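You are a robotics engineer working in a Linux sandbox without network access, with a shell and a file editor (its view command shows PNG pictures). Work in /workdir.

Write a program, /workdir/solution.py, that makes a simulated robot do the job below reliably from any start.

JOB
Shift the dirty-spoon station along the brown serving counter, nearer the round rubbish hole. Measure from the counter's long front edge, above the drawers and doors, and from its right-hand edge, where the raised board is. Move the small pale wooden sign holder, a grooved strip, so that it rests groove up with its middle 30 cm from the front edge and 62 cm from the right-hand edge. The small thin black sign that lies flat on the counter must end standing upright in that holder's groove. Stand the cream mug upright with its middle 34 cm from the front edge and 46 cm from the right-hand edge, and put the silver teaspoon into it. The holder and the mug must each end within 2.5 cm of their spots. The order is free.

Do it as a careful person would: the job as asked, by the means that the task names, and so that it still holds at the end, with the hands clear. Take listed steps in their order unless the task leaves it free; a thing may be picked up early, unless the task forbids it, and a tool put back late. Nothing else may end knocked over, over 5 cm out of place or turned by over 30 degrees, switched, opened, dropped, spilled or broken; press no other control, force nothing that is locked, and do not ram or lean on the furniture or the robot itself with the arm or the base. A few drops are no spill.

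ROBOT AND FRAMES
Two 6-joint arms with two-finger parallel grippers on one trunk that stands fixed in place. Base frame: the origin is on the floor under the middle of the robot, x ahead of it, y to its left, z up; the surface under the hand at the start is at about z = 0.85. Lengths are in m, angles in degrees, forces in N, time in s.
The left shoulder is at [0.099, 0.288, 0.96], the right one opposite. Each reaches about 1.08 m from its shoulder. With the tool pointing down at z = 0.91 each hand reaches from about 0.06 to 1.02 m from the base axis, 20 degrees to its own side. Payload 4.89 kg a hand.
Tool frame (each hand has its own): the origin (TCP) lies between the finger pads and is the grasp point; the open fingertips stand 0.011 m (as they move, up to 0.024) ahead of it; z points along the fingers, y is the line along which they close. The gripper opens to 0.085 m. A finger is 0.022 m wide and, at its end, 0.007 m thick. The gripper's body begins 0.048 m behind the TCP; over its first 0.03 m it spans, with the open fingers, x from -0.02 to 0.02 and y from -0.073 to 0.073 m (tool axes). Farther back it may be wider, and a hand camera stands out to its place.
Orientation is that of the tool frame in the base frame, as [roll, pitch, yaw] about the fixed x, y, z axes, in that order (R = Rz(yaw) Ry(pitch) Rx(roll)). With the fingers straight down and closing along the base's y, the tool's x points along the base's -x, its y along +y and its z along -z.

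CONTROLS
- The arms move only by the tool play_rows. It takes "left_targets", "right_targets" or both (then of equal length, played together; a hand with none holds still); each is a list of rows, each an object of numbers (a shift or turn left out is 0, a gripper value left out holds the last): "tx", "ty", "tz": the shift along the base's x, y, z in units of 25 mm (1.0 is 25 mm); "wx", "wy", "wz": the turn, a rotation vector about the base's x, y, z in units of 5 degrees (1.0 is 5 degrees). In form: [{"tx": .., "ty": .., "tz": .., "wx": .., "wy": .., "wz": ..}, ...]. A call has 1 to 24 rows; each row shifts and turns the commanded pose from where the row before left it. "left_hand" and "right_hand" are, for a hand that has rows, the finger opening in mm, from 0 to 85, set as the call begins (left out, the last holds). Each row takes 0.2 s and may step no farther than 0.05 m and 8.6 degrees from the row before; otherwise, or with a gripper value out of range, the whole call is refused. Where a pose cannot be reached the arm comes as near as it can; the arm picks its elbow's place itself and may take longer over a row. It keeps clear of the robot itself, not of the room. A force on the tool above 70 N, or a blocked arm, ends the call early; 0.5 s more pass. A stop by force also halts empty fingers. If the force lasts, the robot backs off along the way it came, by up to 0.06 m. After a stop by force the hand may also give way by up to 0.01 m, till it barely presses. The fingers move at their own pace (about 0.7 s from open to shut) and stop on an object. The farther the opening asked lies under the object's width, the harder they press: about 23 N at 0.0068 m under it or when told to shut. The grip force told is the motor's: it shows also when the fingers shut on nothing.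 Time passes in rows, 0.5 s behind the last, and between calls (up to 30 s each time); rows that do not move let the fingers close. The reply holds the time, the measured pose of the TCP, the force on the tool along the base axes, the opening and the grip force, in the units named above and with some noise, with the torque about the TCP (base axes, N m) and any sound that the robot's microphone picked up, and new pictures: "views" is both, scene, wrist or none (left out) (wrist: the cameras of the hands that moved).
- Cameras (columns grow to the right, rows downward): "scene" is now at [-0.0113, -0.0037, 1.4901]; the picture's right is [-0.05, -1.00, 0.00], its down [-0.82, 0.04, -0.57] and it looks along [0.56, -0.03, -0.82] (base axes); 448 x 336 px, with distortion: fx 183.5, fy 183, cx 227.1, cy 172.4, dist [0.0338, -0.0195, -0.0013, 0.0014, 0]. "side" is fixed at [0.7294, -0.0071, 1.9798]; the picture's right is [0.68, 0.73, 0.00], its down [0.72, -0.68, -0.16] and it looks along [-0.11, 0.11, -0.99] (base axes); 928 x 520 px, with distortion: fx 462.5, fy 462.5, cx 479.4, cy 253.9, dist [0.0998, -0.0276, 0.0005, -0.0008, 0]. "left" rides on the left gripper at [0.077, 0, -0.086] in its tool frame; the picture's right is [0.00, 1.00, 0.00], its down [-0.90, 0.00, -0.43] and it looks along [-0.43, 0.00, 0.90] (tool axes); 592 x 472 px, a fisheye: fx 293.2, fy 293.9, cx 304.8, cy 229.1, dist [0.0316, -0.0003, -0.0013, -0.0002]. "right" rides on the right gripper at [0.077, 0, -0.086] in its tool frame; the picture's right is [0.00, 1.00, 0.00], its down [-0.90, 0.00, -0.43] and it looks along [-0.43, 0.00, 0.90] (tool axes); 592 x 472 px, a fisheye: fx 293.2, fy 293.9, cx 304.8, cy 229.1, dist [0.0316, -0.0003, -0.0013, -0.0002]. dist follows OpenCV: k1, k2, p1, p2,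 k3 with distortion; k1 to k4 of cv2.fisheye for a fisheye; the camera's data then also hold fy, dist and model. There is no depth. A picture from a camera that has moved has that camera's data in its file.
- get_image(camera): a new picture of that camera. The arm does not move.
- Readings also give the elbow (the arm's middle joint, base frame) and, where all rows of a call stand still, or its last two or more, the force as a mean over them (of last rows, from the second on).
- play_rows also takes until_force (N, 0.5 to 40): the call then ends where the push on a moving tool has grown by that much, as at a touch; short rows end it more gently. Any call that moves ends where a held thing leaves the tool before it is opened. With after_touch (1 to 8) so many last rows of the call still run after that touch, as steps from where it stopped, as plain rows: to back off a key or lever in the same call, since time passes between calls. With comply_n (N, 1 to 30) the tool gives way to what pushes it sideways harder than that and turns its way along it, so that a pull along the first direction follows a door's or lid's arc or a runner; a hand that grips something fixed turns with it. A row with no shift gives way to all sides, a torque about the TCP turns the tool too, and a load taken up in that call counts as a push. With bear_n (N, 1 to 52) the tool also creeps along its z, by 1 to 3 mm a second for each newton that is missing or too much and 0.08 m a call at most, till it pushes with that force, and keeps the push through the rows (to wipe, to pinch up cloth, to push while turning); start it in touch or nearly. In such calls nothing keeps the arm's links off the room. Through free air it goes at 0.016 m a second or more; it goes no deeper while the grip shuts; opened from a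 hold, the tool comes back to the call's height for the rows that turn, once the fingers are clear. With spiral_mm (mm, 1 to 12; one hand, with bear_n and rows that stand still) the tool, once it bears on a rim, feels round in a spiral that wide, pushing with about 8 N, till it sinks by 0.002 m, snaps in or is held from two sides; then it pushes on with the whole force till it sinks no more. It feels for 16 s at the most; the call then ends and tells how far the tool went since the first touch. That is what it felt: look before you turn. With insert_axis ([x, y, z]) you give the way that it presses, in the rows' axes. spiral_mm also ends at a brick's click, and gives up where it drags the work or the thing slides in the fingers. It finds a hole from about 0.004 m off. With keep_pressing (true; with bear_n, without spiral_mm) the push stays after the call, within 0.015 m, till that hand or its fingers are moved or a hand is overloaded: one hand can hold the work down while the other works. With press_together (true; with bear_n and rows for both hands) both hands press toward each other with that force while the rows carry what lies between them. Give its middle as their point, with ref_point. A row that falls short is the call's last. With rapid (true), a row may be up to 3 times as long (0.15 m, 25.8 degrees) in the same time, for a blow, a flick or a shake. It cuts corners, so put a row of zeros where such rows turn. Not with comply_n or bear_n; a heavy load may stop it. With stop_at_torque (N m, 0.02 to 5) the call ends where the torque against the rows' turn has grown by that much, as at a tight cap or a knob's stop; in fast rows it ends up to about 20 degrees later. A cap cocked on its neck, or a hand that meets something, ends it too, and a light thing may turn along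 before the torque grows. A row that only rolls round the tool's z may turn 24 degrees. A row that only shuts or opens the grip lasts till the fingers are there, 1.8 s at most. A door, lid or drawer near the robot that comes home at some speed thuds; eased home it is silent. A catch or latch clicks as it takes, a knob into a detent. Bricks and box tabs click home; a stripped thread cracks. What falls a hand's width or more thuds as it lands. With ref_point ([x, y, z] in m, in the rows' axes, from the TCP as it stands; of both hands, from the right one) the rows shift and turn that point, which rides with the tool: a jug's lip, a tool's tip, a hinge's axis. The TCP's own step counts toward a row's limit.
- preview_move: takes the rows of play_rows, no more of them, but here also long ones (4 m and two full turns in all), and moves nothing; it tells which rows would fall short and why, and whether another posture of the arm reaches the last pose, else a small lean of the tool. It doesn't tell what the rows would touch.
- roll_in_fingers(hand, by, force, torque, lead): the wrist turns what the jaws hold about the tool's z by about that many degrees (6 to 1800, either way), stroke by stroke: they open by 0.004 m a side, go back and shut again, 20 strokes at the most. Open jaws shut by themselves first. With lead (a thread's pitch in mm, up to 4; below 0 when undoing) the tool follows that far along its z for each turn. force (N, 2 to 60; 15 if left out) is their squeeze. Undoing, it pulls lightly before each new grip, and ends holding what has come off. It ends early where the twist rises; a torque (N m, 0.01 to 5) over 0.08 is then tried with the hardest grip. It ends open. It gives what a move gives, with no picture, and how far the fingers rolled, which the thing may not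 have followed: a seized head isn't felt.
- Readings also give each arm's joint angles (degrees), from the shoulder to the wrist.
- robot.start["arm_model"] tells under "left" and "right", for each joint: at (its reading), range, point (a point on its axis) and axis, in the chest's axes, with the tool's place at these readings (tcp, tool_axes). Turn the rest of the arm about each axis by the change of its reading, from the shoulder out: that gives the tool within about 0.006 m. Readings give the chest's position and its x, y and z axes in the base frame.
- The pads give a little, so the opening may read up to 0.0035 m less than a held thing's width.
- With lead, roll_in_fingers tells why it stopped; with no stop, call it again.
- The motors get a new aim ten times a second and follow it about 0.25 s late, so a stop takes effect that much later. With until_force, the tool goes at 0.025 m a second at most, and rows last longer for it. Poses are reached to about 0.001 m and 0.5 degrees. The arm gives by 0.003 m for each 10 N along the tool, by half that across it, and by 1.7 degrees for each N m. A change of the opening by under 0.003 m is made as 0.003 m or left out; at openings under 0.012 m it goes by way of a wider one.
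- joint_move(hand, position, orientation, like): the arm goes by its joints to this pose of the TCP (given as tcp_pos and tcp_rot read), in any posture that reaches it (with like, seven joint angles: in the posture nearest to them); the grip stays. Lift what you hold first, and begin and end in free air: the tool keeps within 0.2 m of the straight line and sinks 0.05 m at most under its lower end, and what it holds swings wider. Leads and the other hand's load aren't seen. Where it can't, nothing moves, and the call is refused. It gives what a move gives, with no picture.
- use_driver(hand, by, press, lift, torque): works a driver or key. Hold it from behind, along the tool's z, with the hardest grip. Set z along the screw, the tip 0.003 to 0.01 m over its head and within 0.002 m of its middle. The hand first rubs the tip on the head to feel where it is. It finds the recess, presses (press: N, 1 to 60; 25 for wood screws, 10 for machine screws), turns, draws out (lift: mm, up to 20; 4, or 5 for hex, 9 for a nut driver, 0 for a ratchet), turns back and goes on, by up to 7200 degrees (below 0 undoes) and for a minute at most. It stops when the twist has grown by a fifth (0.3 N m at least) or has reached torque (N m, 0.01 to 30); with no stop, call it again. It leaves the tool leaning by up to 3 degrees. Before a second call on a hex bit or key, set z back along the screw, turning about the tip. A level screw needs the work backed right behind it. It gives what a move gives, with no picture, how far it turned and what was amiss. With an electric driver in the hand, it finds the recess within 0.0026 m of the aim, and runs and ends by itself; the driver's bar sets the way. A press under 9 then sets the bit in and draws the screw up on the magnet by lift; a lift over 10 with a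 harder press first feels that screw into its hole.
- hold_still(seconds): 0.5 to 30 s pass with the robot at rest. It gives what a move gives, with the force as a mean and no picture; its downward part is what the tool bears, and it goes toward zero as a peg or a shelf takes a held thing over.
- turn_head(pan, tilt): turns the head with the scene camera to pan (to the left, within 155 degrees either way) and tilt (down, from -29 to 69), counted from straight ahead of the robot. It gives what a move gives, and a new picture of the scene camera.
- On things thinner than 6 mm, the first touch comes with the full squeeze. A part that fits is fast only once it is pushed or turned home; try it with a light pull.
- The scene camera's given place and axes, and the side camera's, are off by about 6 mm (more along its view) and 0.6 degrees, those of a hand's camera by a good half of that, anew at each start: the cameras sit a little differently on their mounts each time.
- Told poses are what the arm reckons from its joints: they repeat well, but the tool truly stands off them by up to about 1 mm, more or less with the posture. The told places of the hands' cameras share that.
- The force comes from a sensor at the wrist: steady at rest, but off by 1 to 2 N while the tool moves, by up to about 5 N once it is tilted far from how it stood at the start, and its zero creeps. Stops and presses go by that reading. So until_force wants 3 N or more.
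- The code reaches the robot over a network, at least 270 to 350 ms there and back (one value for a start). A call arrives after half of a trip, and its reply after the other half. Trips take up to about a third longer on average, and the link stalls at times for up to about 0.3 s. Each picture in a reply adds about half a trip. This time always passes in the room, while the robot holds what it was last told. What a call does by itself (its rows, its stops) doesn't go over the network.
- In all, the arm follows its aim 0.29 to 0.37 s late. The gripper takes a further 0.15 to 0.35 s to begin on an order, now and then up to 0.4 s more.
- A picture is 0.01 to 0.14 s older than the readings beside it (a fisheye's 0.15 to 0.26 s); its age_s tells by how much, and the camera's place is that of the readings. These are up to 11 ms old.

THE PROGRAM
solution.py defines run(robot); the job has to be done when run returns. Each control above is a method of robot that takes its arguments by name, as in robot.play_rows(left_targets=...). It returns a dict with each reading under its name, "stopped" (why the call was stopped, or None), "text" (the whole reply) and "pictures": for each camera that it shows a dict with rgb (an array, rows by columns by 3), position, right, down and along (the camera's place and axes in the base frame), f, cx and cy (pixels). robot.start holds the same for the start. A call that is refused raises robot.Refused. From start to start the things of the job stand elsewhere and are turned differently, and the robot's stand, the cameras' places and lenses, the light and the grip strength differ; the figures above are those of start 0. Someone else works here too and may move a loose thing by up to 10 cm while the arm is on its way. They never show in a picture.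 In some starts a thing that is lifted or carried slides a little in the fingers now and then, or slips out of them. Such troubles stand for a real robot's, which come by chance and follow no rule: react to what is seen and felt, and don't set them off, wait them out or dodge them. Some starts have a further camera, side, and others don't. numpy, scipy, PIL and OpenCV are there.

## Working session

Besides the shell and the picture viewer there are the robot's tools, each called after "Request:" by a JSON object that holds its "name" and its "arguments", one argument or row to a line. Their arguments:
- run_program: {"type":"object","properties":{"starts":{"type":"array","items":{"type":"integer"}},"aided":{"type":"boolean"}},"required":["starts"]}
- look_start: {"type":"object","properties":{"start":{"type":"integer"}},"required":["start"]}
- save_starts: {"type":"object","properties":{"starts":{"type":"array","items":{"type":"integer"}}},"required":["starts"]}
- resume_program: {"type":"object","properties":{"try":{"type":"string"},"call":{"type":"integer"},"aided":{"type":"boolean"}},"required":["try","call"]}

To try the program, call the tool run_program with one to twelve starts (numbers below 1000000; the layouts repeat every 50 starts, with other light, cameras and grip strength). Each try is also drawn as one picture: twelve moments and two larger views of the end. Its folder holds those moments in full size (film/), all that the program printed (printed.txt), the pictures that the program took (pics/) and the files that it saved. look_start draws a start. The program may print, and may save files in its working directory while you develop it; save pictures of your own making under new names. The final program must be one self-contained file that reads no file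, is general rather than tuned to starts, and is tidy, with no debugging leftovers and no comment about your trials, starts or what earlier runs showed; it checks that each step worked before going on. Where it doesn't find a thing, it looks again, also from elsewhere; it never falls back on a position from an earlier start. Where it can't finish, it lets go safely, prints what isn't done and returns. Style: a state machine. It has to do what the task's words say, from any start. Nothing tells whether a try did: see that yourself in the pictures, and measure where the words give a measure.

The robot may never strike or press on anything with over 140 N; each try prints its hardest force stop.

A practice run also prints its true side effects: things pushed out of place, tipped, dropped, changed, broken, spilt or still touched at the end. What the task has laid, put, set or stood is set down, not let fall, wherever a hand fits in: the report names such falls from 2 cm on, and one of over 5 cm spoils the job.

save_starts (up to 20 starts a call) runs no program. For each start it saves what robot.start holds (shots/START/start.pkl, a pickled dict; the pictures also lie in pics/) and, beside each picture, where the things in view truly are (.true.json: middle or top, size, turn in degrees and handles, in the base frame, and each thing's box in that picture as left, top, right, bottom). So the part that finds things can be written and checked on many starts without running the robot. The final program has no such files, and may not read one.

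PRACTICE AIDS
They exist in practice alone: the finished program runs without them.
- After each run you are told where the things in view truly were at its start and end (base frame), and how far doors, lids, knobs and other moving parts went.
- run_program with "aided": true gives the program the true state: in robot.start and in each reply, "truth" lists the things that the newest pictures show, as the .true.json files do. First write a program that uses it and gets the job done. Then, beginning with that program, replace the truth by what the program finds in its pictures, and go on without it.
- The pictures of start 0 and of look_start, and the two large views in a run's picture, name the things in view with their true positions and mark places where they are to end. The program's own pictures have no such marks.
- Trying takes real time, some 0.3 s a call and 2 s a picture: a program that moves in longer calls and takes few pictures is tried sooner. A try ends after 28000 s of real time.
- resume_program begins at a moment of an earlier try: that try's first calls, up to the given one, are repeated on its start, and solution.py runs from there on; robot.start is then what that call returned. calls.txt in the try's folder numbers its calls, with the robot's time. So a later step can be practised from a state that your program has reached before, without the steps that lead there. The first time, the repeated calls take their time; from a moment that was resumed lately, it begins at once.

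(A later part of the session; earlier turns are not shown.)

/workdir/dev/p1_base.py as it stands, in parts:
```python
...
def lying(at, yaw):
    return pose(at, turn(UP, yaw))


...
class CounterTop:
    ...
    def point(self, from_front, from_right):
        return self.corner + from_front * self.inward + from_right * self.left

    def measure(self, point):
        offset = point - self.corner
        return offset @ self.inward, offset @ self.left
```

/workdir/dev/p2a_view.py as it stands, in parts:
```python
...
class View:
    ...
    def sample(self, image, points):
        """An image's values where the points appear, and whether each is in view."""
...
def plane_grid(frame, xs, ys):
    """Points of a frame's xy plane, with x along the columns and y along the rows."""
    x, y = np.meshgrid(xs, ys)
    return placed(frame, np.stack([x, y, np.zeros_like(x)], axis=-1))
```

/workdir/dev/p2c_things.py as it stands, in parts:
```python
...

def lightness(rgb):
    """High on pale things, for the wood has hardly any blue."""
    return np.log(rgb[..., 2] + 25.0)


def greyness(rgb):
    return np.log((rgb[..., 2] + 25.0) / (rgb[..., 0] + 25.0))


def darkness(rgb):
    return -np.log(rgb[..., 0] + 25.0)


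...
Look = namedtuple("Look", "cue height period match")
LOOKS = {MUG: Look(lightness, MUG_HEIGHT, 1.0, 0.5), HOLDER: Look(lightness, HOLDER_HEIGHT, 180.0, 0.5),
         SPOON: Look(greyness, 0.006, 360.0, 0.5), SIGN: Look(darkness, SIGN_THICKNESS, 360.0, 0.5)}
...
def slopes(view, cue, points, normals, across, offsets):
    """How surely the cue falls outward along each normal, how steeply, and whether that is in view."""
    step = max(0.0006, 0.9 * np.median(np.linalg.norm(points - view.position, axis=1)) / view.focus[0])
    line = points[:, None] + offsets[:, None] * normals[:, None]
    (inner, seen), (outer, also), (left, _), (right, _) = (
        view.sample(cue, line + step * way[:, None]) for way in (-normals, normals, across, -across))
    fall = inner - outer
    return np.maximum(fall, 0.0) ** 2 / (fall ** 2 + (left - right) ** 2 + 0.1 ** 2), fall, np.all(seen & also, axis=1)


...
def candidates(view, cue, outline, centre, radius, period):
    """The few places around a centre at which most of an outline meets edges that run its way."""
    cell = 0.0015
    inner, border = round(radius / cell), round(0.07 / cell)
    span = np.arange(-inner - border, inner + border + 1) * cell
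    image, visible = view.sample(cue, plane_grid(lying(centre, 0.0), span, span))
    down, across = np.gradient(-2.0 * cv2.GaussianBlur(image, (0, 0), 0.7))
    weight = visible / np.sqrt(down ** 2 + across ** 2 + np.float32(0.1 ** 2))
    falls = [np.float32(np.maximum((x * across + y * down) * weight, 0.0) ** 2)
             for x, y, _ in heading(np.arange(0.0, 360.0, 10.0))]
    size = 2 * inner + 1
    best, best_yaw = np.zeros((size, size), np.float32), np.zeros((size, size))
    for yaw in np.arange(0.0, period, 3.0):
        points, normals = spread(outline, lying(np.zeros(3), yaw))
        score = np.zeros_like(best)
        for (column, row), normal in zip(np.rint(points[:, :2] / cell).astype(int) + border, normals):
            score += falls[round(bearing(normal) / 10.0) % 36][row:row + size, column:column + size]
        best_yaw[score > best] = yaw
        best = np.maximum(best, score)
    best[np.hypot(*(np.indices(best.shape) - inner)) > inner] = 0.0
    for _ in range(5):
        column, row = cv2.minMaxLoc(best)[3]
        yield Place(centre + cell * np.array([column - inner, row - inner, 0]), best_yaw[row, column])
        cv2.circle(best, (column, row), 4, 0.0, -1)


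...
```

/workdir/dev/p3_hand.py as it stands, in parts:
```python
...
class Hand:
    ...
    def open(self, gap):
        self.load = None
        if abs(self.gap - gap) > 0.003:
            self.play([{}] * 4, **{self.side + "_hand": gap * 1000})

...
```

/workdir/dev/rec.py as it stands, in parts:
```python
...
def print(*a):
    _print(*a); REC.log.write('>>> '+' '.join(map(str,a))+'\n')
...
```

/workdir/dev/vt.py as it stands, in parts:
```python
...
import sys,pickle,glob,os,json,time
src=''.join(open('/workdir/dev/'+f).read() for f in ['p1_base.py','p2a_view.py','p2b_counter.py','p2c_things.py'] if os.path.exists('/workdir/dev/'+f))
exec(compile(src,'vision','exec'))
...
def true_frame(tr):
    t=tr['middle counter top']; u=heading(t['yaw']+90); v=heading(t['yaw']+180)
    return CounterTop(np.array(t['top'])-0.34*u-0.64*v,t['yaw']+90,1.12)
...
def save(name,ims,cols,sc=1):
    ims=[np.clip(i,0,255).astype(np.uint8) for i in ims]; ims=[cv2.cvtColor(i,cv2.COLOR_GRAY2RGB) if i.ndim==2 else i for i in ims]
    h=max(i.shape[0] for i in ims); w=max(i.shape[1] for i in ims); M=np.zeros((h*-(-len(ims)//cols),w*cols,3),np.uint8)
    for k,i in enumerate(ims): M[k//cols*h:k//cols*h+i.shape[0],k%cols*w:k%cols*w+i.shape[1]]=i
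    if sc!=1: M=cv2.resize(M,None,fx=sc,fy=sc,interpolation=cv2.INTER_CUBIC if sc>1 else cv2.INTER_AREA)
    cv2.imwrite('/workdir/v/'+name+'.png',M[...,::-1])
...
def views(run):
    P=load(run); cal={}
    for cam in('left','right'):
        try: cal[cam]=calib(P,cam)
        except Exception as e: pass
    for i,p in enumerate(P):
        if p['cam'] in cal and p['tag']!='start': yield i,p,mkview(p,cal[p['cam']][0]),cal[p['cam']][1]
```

View /workdir/v/c.png

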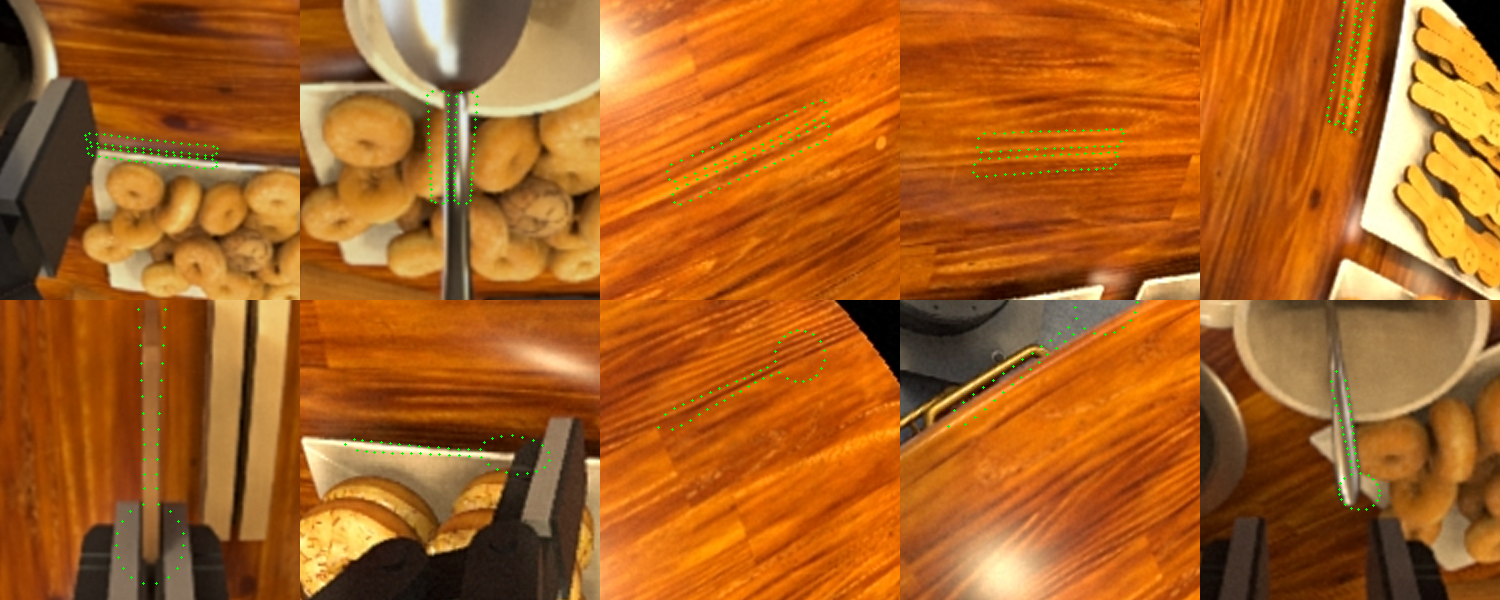

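```bash
cd /workdir/dev; python3 - <<'E'
s=open('p2c_things.py').read()
s=s.replace('''def lightness(rgb):
    """High on pale things, for the wood has hardly any blue."""
    return np.log(rgb[..., 2] + 25.0)


def greyness(rgb):
    return np.log((rgb[..., 2] + 25.0) / (rgb[..., 0] + 25.0))


def darkness(rgb):
    return -np.log(rgb[..., 0] + 25.0)
''','''# Cues that set a thing off from the wood, scaled so that a clear edge is a step of more than 1.

def whiteness(rgb):
    return 7.0 * np.log(rgb[..., 2] + 25.0)


def paleness(rgb):
    return 4.0 * np.log(rgb[..., 2] + 25.0)


def greyness(rgb):
    return 4.5 * np.log((rgb[..., 2] + 25.0) / (rgb[..., 0] + 25.0))


def darkness(rgb):
    return -3.5 * np.log(rgb[..., 0] + 25.0)
''')
s=s.replace("MUG: Look(lightness","MUG: Look(whiteness").replace("HOLDER: Look(lightness","HOLDER: Look(paleness").replace("+ 0.1 ** 2), fall","+ 1.0), fall").replace("np.float32(0.1 ** 2)","1.0")
open('p2c_things.py','w').write(s)
E
python3 t4.py mug,spoon,holder,sign | cut -c1-140; python3 t5.py
```

```text
('holder', 'check_holder.locate') 19 score min/med 0.67 0.83 err mean [ 0.6 -0.6 -0. ] sd [0.5 0.5 0.3] t 0.06
('holder', 'move_holder.carry.approach.confirm') 9 score min/med 0.85 0.88 err mean [ 1.9 -0.  -0.1] sd [2.  0.2 0.2] t 0.06
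('holder', 'stand_sign.sight') 20 score min/med 0.80 0.84 err mean [-1.5 -0.3  0.1] sd [1.1 0.4 0.2] t 0.06
('holder', 'survey.look') 8 score min/med 0.43 0.47 err mean [ 1.4 -0.8 -0. ] sd [0.9 0.9 0.2] t 0.06
     009_start2 8 [ 0.48 13.95  0.8  -0.7   0.06  0.3 ]
     010_start0 8 [ 0.47 13.17 -0.23 -0.24  0.06  0.3 ]
     010_start28 8 [ 0.43  2.27  0.15 -0.21  0.06  0.3 ]
     010_start53 8 [ 0.5   0.5  -1.69  0.15  0.07  0.3 ]
     010_start55 8 [ 0.49 12.62  0.28 -0.51  0.06  0.3 ]
     010_start61 8 [2.7000e-01 1.3945e+02 4.8800e+00 3.5130e+01 6.0000e-02 3.0000e-01]
     011_start55 8 [ 0.47 26.09 -0.2  -0.64  0.07  0.3 ]
     011_start61 8 [ 0.31 53.89 -1.17 -4.2   0.07  0.3 ]
('mug', 'check_mug.locate') 40 score min/med 0.55 0.78 err mean [-0.6 -0.2 -0. ] sd [0.5 0.5 0.1] t 0.03
     009_start2 14 [ 0.55  0.71 -0.74 -0.01  0.02  0.21]
('mug', 'check_spoon.look') 37 score min/med 0.74 0.79 err mean [-0.8 -0.3 -0. ] sd [0.5 0.5 0.1] t 0.03
('mug', 'move_mug.carry.approach.confirm') 15 score min/med 0.74 0.77 err mean [-0.3 -0.2  0. ] sd [0.6 0.6 0.1] t 0.03
     010_start28 12 [ 7.300e-01 -2.752e+01 -2.470e+00 -3.000e-02  2.000e-02  1.600e-01]
     011_start55 12 [ 7.500e-01 -2.845e+01  1.000e-01  2.000e-02  3.000e-02  1.500e-01]
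('mug', 'put_spoon$') 8 score min/med 0.62 0.74 err mean [-0.9 -0.3 -0.1] sd [0.3 0.4 0.1] t 0.03
('sign', 'slide_sign$') 36 score min/med 0.64 0.75 err mean [ 0.4  0.1 -0. ] sd [0.7 0.3 0.3] t 0.09
('sign', 'slide_sign.locate') 21 score min/med 0.74 0.79 err mean [ 0.2 -0.   0.1] sd [0.5 0.4 0.3] t 0.09
('sign', 'slide_sign.slide.approach.confirm') 2 score min/med 0.84 0.84 err mean [ 0.2  0.4 -0.2] sd [0.2 0.2 0.1] t 0.09
('sign', 'survey.look') 9 score min/med 0.79 0.81 err mean [0.6 0.1 0.1] sd [0.4 0.3 0.2] t 0.09
('spoon', 'survey.look') 15 score min/med 0.38 0.72 err mean [-0.1 -0.3  0.2] sd [1.3 1.1 1.4] t 0.07
     010_start20 9 [ 0.54  0.23 -0.95  2.88  0.07  0.12]
     010_start28 9 [ 0.38  1.08 -1.77  1.66  0.07  0.13]
     010_start53 9 [ 0.47 -0.57 -0.45  0.49  0.08  0.11]
('spoon', 'take_spoon.approach.confirm') 10 score min/med 0.72 0.79 err mean [ 0.4  0.  -0.1] sd [0.7 0.7 0.5] t 0.07
('spoon', 'take_spoon.locate') 15 score min/med 0.62 0.82 err mean [-0.4  0.   0.1] sd [0.8 0.7 0.8] t 0.07
mug 791
    0.43 010_start0 6 [0.34, 0.76] 0.31
    0.41 010_start61 31 [0.38, 0.55] 0.24
    0.41 010_start61 36 [0.38, 0.9] 0.37
    0.4 010_start0 6 [0.33, 0.7] 0.33
    0.4 010_start53 24 [0.41, 1.2] 0.22
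    0.4 010_start0 17 [0.41, 0.81] 0.32
holder 636
    0.5 010_start20 4 [0.44, 0.44] 0.32
    0.49 010_start20 30 [0.5, 0.45] 0.26
    0.46 010_start61 36 [0.46, 0.88] 0.43
    0.43 011_start55 10 [0.13, 0.56] 0.29
    0.43 011_start61 8 [0.17, 0.68] 0.26
    0.41 010_start61 18 [0.49, 0.6] 0.28
spoon 630
    0.58 010_start20 118 [0.27, 0.6] 0.1
    0.53 010_start61 53 [-0.0, 0.89] 0.16
    0.51 011_start61 28 [0.46, 0.92] 0.23
    0.44 010_start61 53 [-0.0, 0.58] 0.15
    0.42 010_start55 16 [0.46, 0.59] 0.26
    0.41 010_start20 18 [0.31, 1.04] 0.12
sign 760
    0.43 010_start61 10 [0.32, 0.25] 0.31
    0.42 010_start53 9 [-0.04, 0.67] 0.11
    0.4 010_start61 27 [0.16, 1.3] 0.28
    0.39 010_start20 13 [-0.04, 0.79] 0.22
    0.36 009_start2 15 [0.42, 0.71] 0.26
    0.34 011_start61 24 [0.4, 0.54] 0.14
```

```bash
cd /workdir/dev; cat > t7.py <<'E'
from vt import *
ims=[]
for r in ['009_start2','010_start20','010_start28']:
    for i,p,v,top in views(r):
        if p['tag'].startswith('survey.look'):
            c=true_frame(p['truth']); u,w=c.measure(v.position)
            if 0.45<w<0.75: continue
            w0=0.0 if w<0.5 else 1.05
            im,ok=v.sample(v.rgb,plane_grid(lying(c.point(0,w0),c.yaw),np.arange(-0.1,0.45,0.001),np.arange(-0.2,0.3,0.001))); im=im.copy(); im[~ok]*=0.5
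            im[::10,100]=(0,255,0); im[200 if w0==0 else 270,::10]=(0,255,0); ims.append(im); print(r,round(u,3),round(w,3),v.position[2].round(3))
save('c',ims[::2]+ims[1::2],3)
E
python3 t7.py
```

```text
009_start2 0.043 0.897 1.181
009_start2 0.016 0.298 1.181
010_start20 0.039 0.899 1.175
010_start20 0.038 0.27 1.177
010_start28 0.041 0.897 1.185
010_start28 -0.008 0.319 1.185
```

View /workdir/v/c.png

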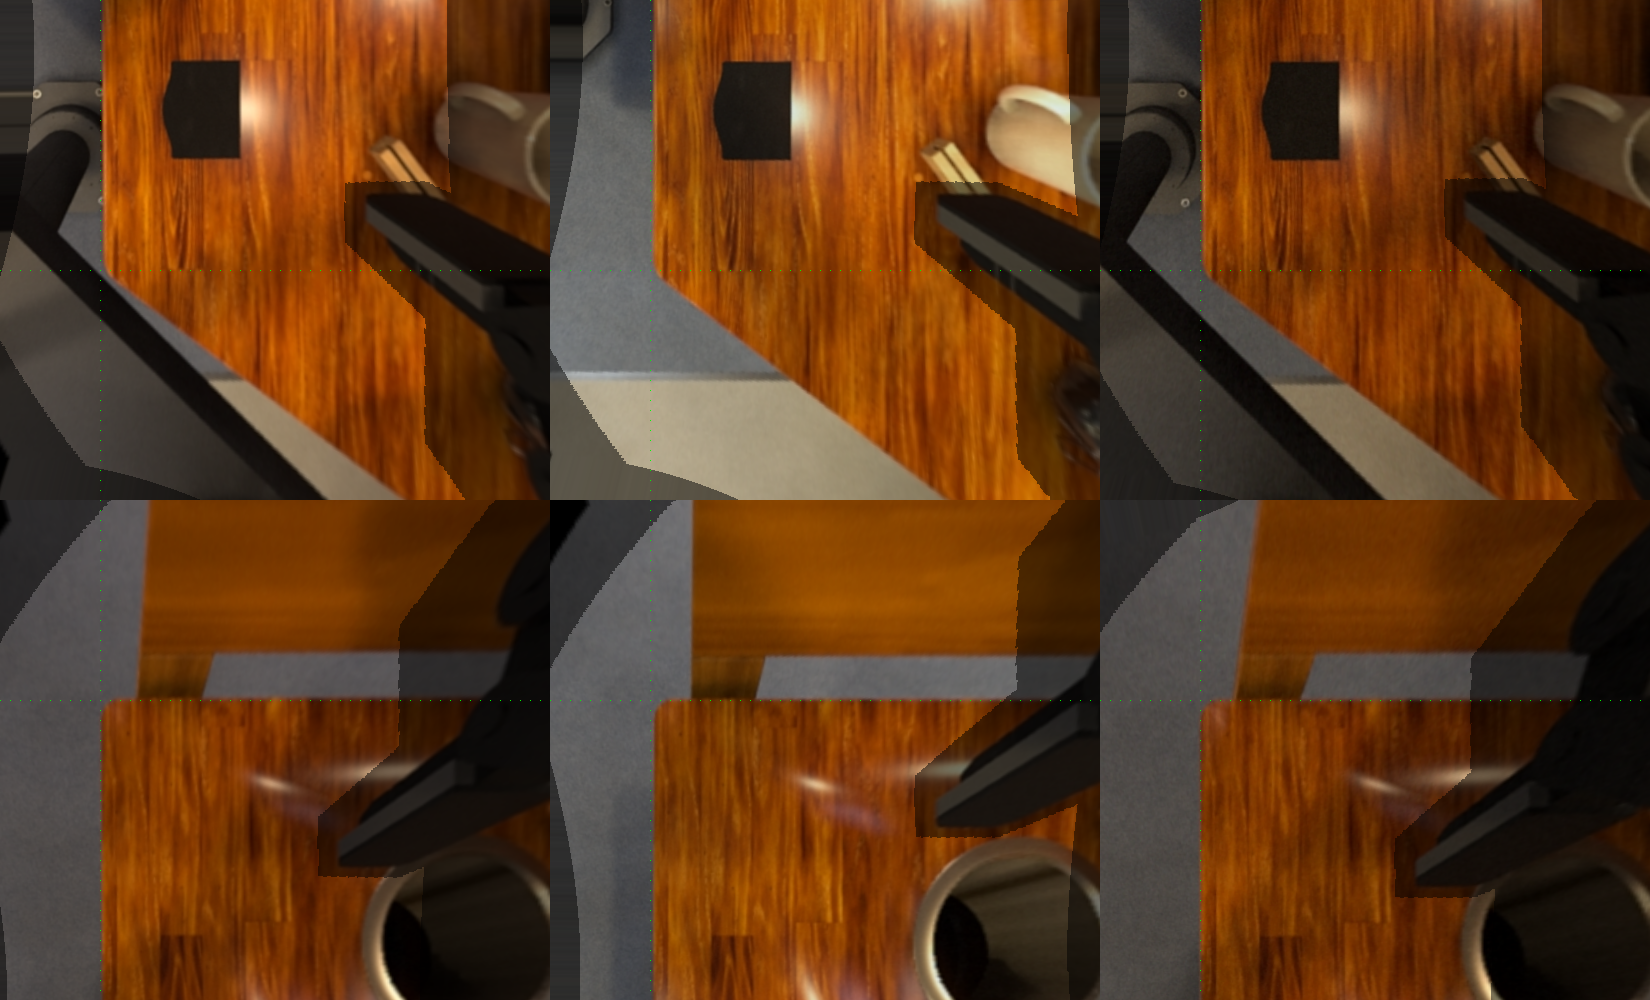

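```bash
cd /workdir/dev; ls -la; cat build.sh; wc -l *.py; cat p1_base.py p2a_view.py
```

```text
total 160
drwxr-xr-x 2 agent agent  4096 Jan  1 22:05 .
drwxr-xr-x 8 agent agent  4096 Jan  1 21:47 ..
-rw-r--r-- 1 agent agent  1532 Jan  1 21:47 aid.py
-rwxr-xr-x 1 agent agent   376 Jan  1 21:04 build.sh
-rw-r--r-- 1 agent agent  3083 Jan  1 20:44 core0.py
-rw-r--r-- 1 agent agent   731 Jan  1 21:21 dump.py
-rw-r--r-- 1 agent agent  2208 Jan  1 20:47 exp1.py
-rw-r--r-- 1 agent agent  6808 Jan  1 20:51 exp2.py
-rw-r--r-- 1 agent agent   970 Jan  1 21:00 exp3.py
-rw-r--r-- 1 agent agent  3036 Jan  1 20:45 exp_common.py
-rw-r--r-- 1 agent agent   792 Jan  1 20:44 kin1.py
-rw-r--r-- 1 agent agent  4509 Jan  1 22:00 p1_base.py
-rw-r--r-- 1 agent agent  4072 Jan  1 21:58 p2a_view.py
-rw-r--r-- 1 agent agent  2498 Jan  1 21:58 p2b_counter.py
-rw-r--r-- 1 agent agent  7451 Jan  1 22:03 p2c_things.py
-rw-r--r-- 1 agent agent 10130 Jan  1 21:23 p3_hand.py
-rw-r--r-- 1 agent agent 30064 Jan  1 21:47 p4_job.py
-rw-r--r-- 1 agent agent  3095 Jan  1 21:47 rec.py
-rw-r--r-- 1 agent agent   214 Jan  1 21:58 t1.py
-rw-r--r-- 1 agent agent  1102 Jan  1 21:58 t2.py
-rw-r--r-- 1 agent agent   603 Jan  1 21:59 t3.py
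-rw-r--r-- 1 agent agent  1996 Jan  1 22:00 t4.py
-rw-r--r-- 1 agent agent  1394 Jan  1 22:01 t5.py
-rw-r--r-- 1 agent agent  1087 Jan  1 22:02 t6.py
-rw-r--r-- 1 agent agent   627 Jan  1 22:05 t7.py
-rw-r--r-- 1 agent agent   803 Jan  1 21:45 track.py
-rw-r--r-- 1 agent agent   446 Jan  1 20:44 util.py
-rw-r--r-- 1 agent agent  2707 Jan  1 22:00 vt.py
#!/bin/bash
cd /workdir/dev
case $1 in
 aid) cat p1_base.py p2a_view.py p3_hand.py p4_job.py aid.py rec.py > ../solution.py;;
 rec) cat p1_base.py p2a_view.py p2b_vision.py p3_hand.py p4_job.py rec.py > ../solution.py;;
 final) cat p1_base.py p2a_view.py p2b_vision.py p3_hand.py p4_job.py > ../solution.py;;
esac
python3 -m py_compile ../solution.py && rm -rf ../__pycache__
   28 aid.py
   74 core0.py
   14 dump.py
   41 exp1.py
  112 exp2.py
   17 exp3.py
   54 exp_common.py
   16 kin1.py
  135 p1_base.py
   73 p2a_view.py
   45 p2b_counter.py
  145 p2c_things.py
  198 p3_hand.py
  572 p4_job.py
   51 rec.py
    4 t1.py
   17 t2.py
   10 t3.py
   31 t4.py
   28 t5.py
   12 t6.py
   11 t7.py
   14 track.py
   12 util.py
   48 vt.py
 1762 total
"""Shift the dirty-spoon station along the serving counter.

A state machine checks the mug, the spoon, the holder and the sign in turn with
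the hand cameras and puts right whichever is not as asked, until one whole round
of checks finds nothing to do.  Lengths are in metres and angles in degrees.
"""
import math
from collections import Counter, namedtuple
from itertools import combinations, product

import cv2
import numpy as np
from scipy.optimize import least_squares, minimize
from scipy.spatial.transform import Rotation

MUG, SPOON, HOLDER, SIGN = "mug", "spoon", "holder", "sign"

# Distances from the front edge and from the right-hand edge.
SPOTS = {HOLDER: (0.30, 0.62), MUG: (0.34, 0.46)}
SPOT_TOLERANCE = 0.012

NOMINAL_TOP = 0.85
MUG_RADIUS, MUG_FOOT, MUG_WALL, MUG_HEIGHT, MUG_FLOOR = 0.0435, 0.040, 0.004, 0.088, 0.008
HOLDER_LENGTH, HOLDER_WIDTH, HOLDER_HEIGHT = 0.100, 0.024, 0.018
GROOVE_WIDTH, GROOVE_FLOOR = 0.004, 0.007
SIGN_WIDTH, SIGN_HEIGHT, SIGN_SHOULDER, SIGN_THICKNESS = 0.098, 0.078, 0.0685, 0.003
SPOON_LENGTH = 0.130

TIP, OPEN_TIP = 0.0235, 0.0115               # shut and open fingertips, ahead of the TCP
CAMERA_AT = np.array([0.077, 0.0, -0.086])   # hand camera in the tool frame
SIGHT = np.array([-0.14, 0.0, 0.99])         # its line of sight that is clear of the fingers
UP = np.array([0.0, 0.0, 1.0])

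# Where a thing rests on the counter.  Its yaw points to the mug's handle, the
# spoon's bowl, the sign's crest, or either end of the holder.
Place = namedtuple("Place", "at yaw")


class Trouble(Exception):
    """A step did not go as planned."""


# ------------------------------------------------------------------ geometry

def unit(vector):
    return np.asarray(vector, float) / np.linalg.norm(vector)


def heading(angle):
    """Level unit vector, or one for each of several angles."""
    angle = np.radians(angle)
    return np.stack([np.cos(angle), np.sin(angle), np.zeros_like(angle)], axis=-1)


def bearing(vector):
    return math.degrees(math.atan2(vector[1], vector[0]))


def wrapped(angle, period=360.0):
    return (angle + period / 2) % period - period / 2


def apart(a, b):
    """Level distance between two points."""
    return math.hypot(a[0] - b[0], a[1] - b[1])


def turn(axis, angle):
    return cv2.Rodrigues(unit(axis) * math.radians(angle))[0]


def pose(position, axes):
    matrix = np.eye(4)
    matrix[:3, :3], matrix[:3, 3] = axes, position
    return matrix


def shifted(frame, shift):
    return pose(frame[:3, 3] + shift, frame[:3, :3])


def placed(frame, points):
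    """Points given in a frame, as seen from outside it."""
    return np.asarray(points) @ frame[:3, :3].T + frame[:3, 3]


def lying(at, yaw):
    return pose(at, turn(UP, yaw))


def tool_pose(point, back, lean=0.0, held=(0.0, 0.0, 0.0)):
    """Tool pose that puts the tool-frame point `held` at `point`.

    The fingers point down, the camera is on the side with the bearing `back`,
    and `lean` swings the wrist over to that side.
    """
    x, y = heading(back), heading(back - 90.0)
    axes = turn(y, -lean) @ np.column_stack([x, y, -UP])
    return pose(point - axes @ held, axes)


def step_between(a, b):
    """Shift, and rotation vector in degrees, from one pose to another."""
    return b[:3, 3] - a[:3, 3], Rotation.from_matrix(b[:3, :3] @ a[:3, :3].T).as_rotvec(degrees=True)


def interpolate(start, goals, step, angle):
    """Poses along straight lines through the goals, at most step and angle apart."""
    poses = []
    for goal in goals:
        shift, spin = step_between(start, goal)
        count = max(1, math.ceil(max(np.linalg.norm(shift) / step, np.linalg.norm(spin) / angle)))
        for part in np.arange(1, count + 1) / count:
            axes = cv2.Rodrigues(np.radians(spin) * part)[0] @ start[:3, :3]
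            poses.append(pose(start[:3, 3] + shift * part, axes))
        start = goal
    return poses


class CounterTop:
    """The counter's top, measured from its front right-hand corner."""

    def __init__(self, corner, inward_bearing, length):
        self.corner, self.yaw, self.length = np.asarray(corner, float), inward_bearing, length
        self.inward, self.left = heading(self.yaw), heading(self.yaw + 90.0)
        self.top = self.corner[2]

    def point(self, from_front, from_right):
        return self.corner + from_front * self.inward + from_right * self.left

    def measure(self, point):
        offset = point - self.corner
        return offset @ self.inward, offset @ self.left


# ------------------------------------------------------------------ pictures

class View:
    """A picture with its camera's pose.  A hand camera's view leaves out the gripper."""

    def __init__(self, picture, mount=None, tool=None, gap=None):
        self.picture, self.tool = picture, tool
        axes = np.column_stack([picture["right"], picture["down"], picture["along"]])
        self.told = pose(picture["position"], Rotation.from_matrix(axes).as_matrix())
        self.pose = self.told if mount is None else self.told @ mount
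        self.position = self.pose[:3, 3]
        self.focus = np.array([picture["f"], picture.get("fy", picture["f"])])
        self.centre = np.array([picture["cx"], picture["cy"]])
        self.fisheye = picture.get("model") == "fisheye"
        self.dist = np.asarray(picture.get("dist", np.zeros(5)), float)
        self.rgb = picture["rgb"].astype(np.float32)
        self.free = np.ones(self.rgb.shape[:2], np.float32)
        if tool is not None:
            self.mask_gripper(gap)

    def mask_gripper(self, gap):
        """Mark the pixels that show the gripper or lie outside the lens's circle."""
        rows, columns = np.indices(self.free.shape)
        self.free[np.hypot(columns - self.centre[0], rows - self.centre[1]) > 1.08 * self.focus[0]] = 0
        half, tip = gap / 2, TIP - 0.012 * (gap / 0.085) ** 2.5
        boxes = [((-0.04, 0.04), (-0.045, 0.045), (-0.08, -0.055))]
        for side in (1, -1):
            boxes += [((-0.012, 0.013), (side * (half - 0.002), side * (half + 0.016)), (tip - 0.04, tip + 0.002)),
                      ((-0.02, 0.02), (side * (half - 0.004), side * (half + 0.034)), (tip - 0.055, tip - 0.036)),
                      ((-0.02, 0.021), (side * max(half - 0.02, 0.002), side * 0.075), (-0.07, tip - 0.052))]
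        for box in boxes:
            points = np.array(list(product(*(np.linspace(*span, 4) for span in box))))
            outline = cv2.convexHull(self.project(placed(self.tool, points)).astype(np.int32))
            cv2.fillConvexPoly(self.free, outline, 0)

    def recast(self, points, mount, level):
        """Where the lines of sight to points would meet a level, were the camera mounted otherwise."""
        camera = self.told @ mount
        rays = (points - self.position) @ self.pose[:3, :3] @ camera[:3, :3].T
        return camera[:3, 3] + rays * ((level - camera[2, 3]) / rays[:, 2:])

    def project(self, points):
        """Pixels (column, row) at which points appear."""
        x, y, z = np.moveaxis((points - self.position) @ self.pose[:3, :3], -1, 0)
        if self.fisheye:
            radius = np.maximum(np.hypot(x, y), 1e-9)
            angle = np.arctan2(radius, z)
            scale = angle * np.polyval([*self.dist[3::-1], 1.0], np.minimum(angle, 1.5) ** 2) / radius
            x, y = x * scale, y * scale
        else:
            k1, k2, p1, p2, k3 = self.dist
            x, y = x / np.maximum(z, 1e-3), y / np.maximum(z, 1e-3)
            square = np.minimum(x * x + y * y, 2.5)
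            scale = np.polyval([k3, k2, k1, 1.0], square)
            x, y = (x * scale + 2 * p1 * x * y + p2 * (square + 2 * x * x),
                    y * scale + 2 * p2 * x * y + p1 * (square + 2 * y * y))
        return np.stack([x, y], axis=-1) * self.focus + self.centre

    def sample(self, image, points):
        """An image's values where the points appear, and whether each is in view."""
        pixels = np.clip(self.project(points), -1e4, 1e4).astype(np.float32)
        grid = pixels if pixels.ndim == 3 else pixels.reshape(1, -1, 2)
        values = cv2.remap(image, grid, None, cv2.INTER_LINEAR, borderMode=cv2.BORDER_REPLICATE)
        visible = cv2.remap(self.free, grid, None, cv2.INTER_LINEAR) > 0.99
        return values.reshape(pixels.shape[:-1] + image.shape[2:]), visible.reshape(pixels.shape[:-1])


def plane_grid(frame, xs, ys):
    """Points of a frame's xy plane, with x along the columns and y along the rows."""
    x, y = np.meshgrid(xs, ys)
    return placed(frame, np.stack([x, y, np.zeros_like(x)], axis=-1))
```

```bash
cd /workdir/dev; cat p2b_counter.py p2c_things.py
```

```text
def woodness(rgb):
    """Near 1 on the counter's orange wood; near 0 on whatever is grey, pale or dark."""
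    red, blue = rgb[..., 0], rgb[..., 2]
    return np.clip((red - blue) / (red + 25.0) / 0.4 - 0.5, 0.0, 1.0)


def measure_mount(views, patch):
    """Correction of a camera's told pose, and the counter's height, that make views of the grain agree."""
    span = np.arange(-0.16, 0.16, 0.001)
    grid = plane_grid(lying(patch, 0.0), span, span)
    grains, usable = [], []
    for view in views:
        rgb, visible = view.sample(view.rgb, grid)
        shade = np.log(rgb[..., 0] + rgb[..., 1] + 20.0)
        grain = cv2.GaussianBlur(shade, (0, 0), 1.0) - cv2.GaussianBlur(shade, (0, 0), 6.0)
        grain /= np.sqrt(cv2.GaussianBlur(grain * grain, (0, 0), 10.0) + 1e-4)
        grains.append(np.clip(128 + 45 * grain, 0, 255).astype(np.uint8))
        wood = visible & (cv2.GaussianBlur(woodness(rgb), (0, 0), 1.5) > 0.6)
        usable.append(cv2.erode(wood.astype(np.uint8), np.ones((27, 27), np.uint8)))
    matches = []
    for a, b in combinations(range(len(views)), 2):
        here = cv2.goodFeaturesToTrack(grains[a], 120, 0.05, 10, mask=usable[a] & usable[b], blockSize=15)
        if here is None:
            continue
        there = cv2.calcOpticalFlowPyrLK(grains[a], grains[b], here, None, winSize=(29, 29), maxLevel=2)[0]
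        again = cv2.calcOpticalFlowPyrLK(grains[b], grains[a], there, None, winSize=(29, 29), maxLevel=2)[0]
        good = np.linalg.norm(again - here, axis=-1) < 0.3
        matches.append([(views[i], grid[0, 0] + np.pad(0.001 * cells[good], ((0, 0), (0, 1))))
                        for i, cells in ((a, here), (b, there))])
    if sum(len(match[0][1]) for match in matches) < 40:
        raise Trouble("too little of the wood's grain is seen to measure the camera")

    def unpack(values):
        return pose(0.004 * values[:3], cv2.Rodrigues(0.007 * values[3:6])[0]), patch[2] + 0.01 * values[6]

    def misfit(values):
        mount, top = unpack(values)
        spots = [[view.recast(points, mount, top) for view, points in match] for match in matches]
        return np.concatenate([(first - second)[:, :2].ravel() / 0.0005 for first, second in spots] + [values])

    values = least_squares(misfit, np.zeros(7), loss="soft_l1").x
    values = least_squares(misfit, values, loss="cauchy").x
    if np.median(np.abs(misfit(values))) > 1.5:
        raise Trouble("the views of the wood's grain do not agree")
    return unpack(values)


# -------------------------------------------------------------------- things

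# Cues that set a thing off from the wood, scaled so that a clear edge is a step of more than 1.

def whiteness(rgb):
    return 7.0 * np.log(rgb[..., 2] + 25.0)


def paleness(rgb):
    return 4.0 * np.log(rgb[..., 2] + 25.0)


def greyness(rgb):
    return 4.5 * np.log((rgb[..., 2] + 25.0) / (rgb[..., 0] + 25.0))


def darkness(rgb):
    return -3.5 * np.log(rgb[..., 0] + 25.0)


def edge(corners, spacing=0.006):
    """Points along a polyline, with the normals to its right."""
    corners = np.array(corners, float)
    reach = np.r_[0.0, np.cumsum(np.linalg.norm(np.diff(corners, axis=0), axis=1))]
    stops = np.linspace(0.0, reach[-1], max(2, round(reach[-1] / spacing) + 1))
    line = np.column_stack([np.interp(stops, reach, column) for column in corners.T])
    along = np.diff(line, axis=0)
    return np.column_stack([line[:-1] + along / 2, along[:, ::-1] * [1, -1] / np.linalg.norm(along, axis=1)[:, None]])


def oval(middle, length, width):
    return heading(np.linspace(0.0, 360.0, 73))[:, :2] * [length / 2, width / 2] + [middle, 0.0]


def outlines():
    """Edges of the things as seen from above, each run so that the thing's cue is high on its left."""
    rim = [oval(0.0, 2 * MUG_RADIUS, 2 * MUG_RADIUS), oval(0.0, *[2 * (MUG_RADIUS - MUG_WALL)] * 2)[::-1]]
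    x, outer, inner = HOLDER_LENGTH / 2, HOLDER_WIDTH / 2, GROOVE_WIDTH / 2
    cheek = np.array([(-x, inner), (x, inner), (x, outer), (-x, outer), (-x, inner)])
    cheeks = [side * cheek[i:i + 2] for side in (1, -1) for i in range(4)]
    flank = np.array([(-0.060, 0.0036), (-0.052, 0.0045), (-0.020, 0.0030), (0.0, 0.0023), (0.020, 0.0022)])
    spoon = [flank * [1, -1], flank[::-1], oval(0.044, 0.042, 0.027), [(-0.064, 0.002), (-0.064, -0.002)]]
    y = np.linspace(-SIGN_WIDTH / 2, SIGN_WIDTH / 2, 25)
    crest = np.column_stack([SIGN_SHOULDER + (SIGN_HEIGHT - SIGN_SHOULDER) * np.cos(np.pi * y / SIGN_WIDTH) ** 2, y])
    sign = [crest, [crest[-1], (0.0, y[-1])], [(0.0, y[-1]), (0.0, y[0])], [(0.0, y[0]), crest[0]]]
    sign = [np.subtract(part, (SIGN_HEIGHT / 2, 0.0)) for part in sign]
    return {thing: np.vstack([edge(part) for part in parts])
            for thing, parts in ((MUG, rim), (HOLDER, cheeks), (SPOON, spoon), (SIGN, sign))}


OUTLINES = outlines()
# The cue that sets a thing off from the wood, its outline's height, the turn after
# which that outline repeats, and the least match that counts as the thing.
Look = namedtuple("Look", "cue height period match")
LOOKS = {MUG: Look(whiteness, MUG_HEIGHT, 1.0, 0.5), HOLDER: Look(paleness, HOLDER_HEIGHT, 180.0, 0.5),
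         SPOON: Look(greyness, 0.006, 360.0, 0.5), SIGN: Look(darkness, SIGN_THICKNESS, 360.0, 0.5)}


def spread(outline, frame):
    """An outline's points and normals, laid in a frame's xy plane."""
    axes = frame[:3, :2].T
    return frame[:3, 3] + outline[:, :2] @ axes, outline[:, 2:] @ axes


def slopes(view, cue, points, normals, across, offsets):
    """How surely the cue falls outward along each normal, how steeply, and whether that is in view."""
    step = max(0.0006, 0.9 * np.median(np.linalg.norm(points - view.position, axis=1)) / view.focus[0])
    line = points[:, None] + offsets[:, None] * normals[:, None]
    (inner, seen), (outer, also), (left, _), (right, _) = (
        view.sample(cue, line + step * way[:, None]) for way in (-normals, normals, across, -across))
    fall = inner - outer
    return np.maximum(fall, 0.0) ** 2 / (fall ** 2 + (left - right) ** 2 + 1.0), fall, np.all(seen & also, axis=1)


def match(view, cue, outline, frame):
    """How well an outline fits a picture, from 0 to 1; the hidden parts count for little."""
    points, normals = spread(outline, frame)
    sure, _, seen = slopes(view, cue, points, normals, np.cross(frame[:3, 2], normals), np.array([-0.0005, 0.0, 0.0005]))
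    return np.sum(sure.max(axis=1)[seen]) / max(seen.sum(), 0.7 * len(seen))


def snapped(view, cue, outline, place):
    """A place shifted and turned until the outline lies on the picture's edges."""
    for reach in (0.003, 0.002, 0.0015):
        points, normals = spread(outline, lying(*place))
        offsets = np.linspace(-reach, reach, 25)
        sure, fall, seen = slopes(view, cue, points, normals, np.cross(UP, normals), offsets)
        strength = np.maximum(fall / np.maximum(fall.max(axis=1, keepdims=True), 1e-6) - 0.6, 0.0) + 1e-9
        gaps = strength @ offsets / strength.sum(axis=1)
        weights = seen * sure.max(axis=1) ** 2
        design = np.column_stack([normals[:, :2], np.cross(points - place.at, normals)[:, 2] / 0.05])
        change = np.zeros(3)
        for scale in (0.003, 0.001, 0.0005):
            trust = weights / (1.0 + ((gaps - design @ change) / scale) ** 2)
            change = np.linalg.solve(design.T * trust @ design + 0.05 * np.eye(3), design.T * trust @ gaps)
        place = Place(place.at + [*change[:2], 0.0], place.yaw + math.degrees(change[2] / 0.05))
    return place


def candidates(view, cue, outline, centre, radius, period):
    """The few places around a centre at which most of an outline meets edges that run its way."""
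    cell = 0.0015
    inner, border = round(radius / cell), round(0.07 / cell)
    span = np.arange(-inner - border, inner + border + 1) * cell
    image, visible = view.sample(cue, plane_grid(lying(centre, 0.0), span, span))
    down, across = np.gradient(-2.0 * cv2.GaussianBlur(image, (0, 0), 0.7))
    weight = visible / np.sqrt(down ** 2 + across ** 2 + 1.0)
    falls = [np.float32(np.maximum((x * across + y * down) * weight, 0.0) ** 2)
             for x, y, _ in heading(np.arange(0.0, 360.0, 10.0))]
    size = 2 * inner + 1
    best, best_yaw = np.zeros((size, size), np.float32), np.zeros((size, size))
    for yaw in np.arange(0.0, period, 3.0):
        points, normals = spread(outline, lying(np.zeros(3), yaw))
        score = np.zeros_like(best)
        for (column, row), normal in zip(np.rint(points[:, :2] / cell).astype(int) + border, normals):
            score += falls[round(bearing(normal) / 10.0) % 36][row:row + size, column:column + size]
        best_yaw[score > best] = yaw
        best = np.maximum(best, score)
    best[np.hypot(*(np.indices(best.shape) - inner)) > inner] = 0.0
    for _ in range(5):
        column, row = cv2.minMaxLoc(best)[3]
        yield Place(centre + cell * np.array([column - inner, row - inner, 0]), best_yaw[row, column])
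        cv2.circle(best, (column, row), 4, 0.0, -1)


def best_match(thing, view, centre, radius):
    look, outline = LOOKS[thing], OUTLINES[thing]
    cue = cv2.GaussianBlur(look.cue(view.rgb), (0, 0), 0.6)
    places = list(candidates(view, cue, outline, centre + look.height * UP, radius, look.period))
    if thing == SIGN:
        places += [Place(at, yaw + 180.0) for at, yaw in places]
    places = [snapped(view, cue, outline, place) for place in places]
    scores = [match(view, cue, outline, lying(*place)) for place in places]
    at, yaw = places[np.argmax(scores)]
    return max(scores), Place(at - look.height * UP, yaw)


def find(thing, view, centre, radius):
    """The place of a thing that rests on the counter within a radius of a point on it, or None."""
    score, place = best_match(thing, view, centre, radius)
    if score < LOOKS[thing].match:
        return None
    return Place(place.at, handle_bearing(view, place.at)) if thing == MUG else place
```

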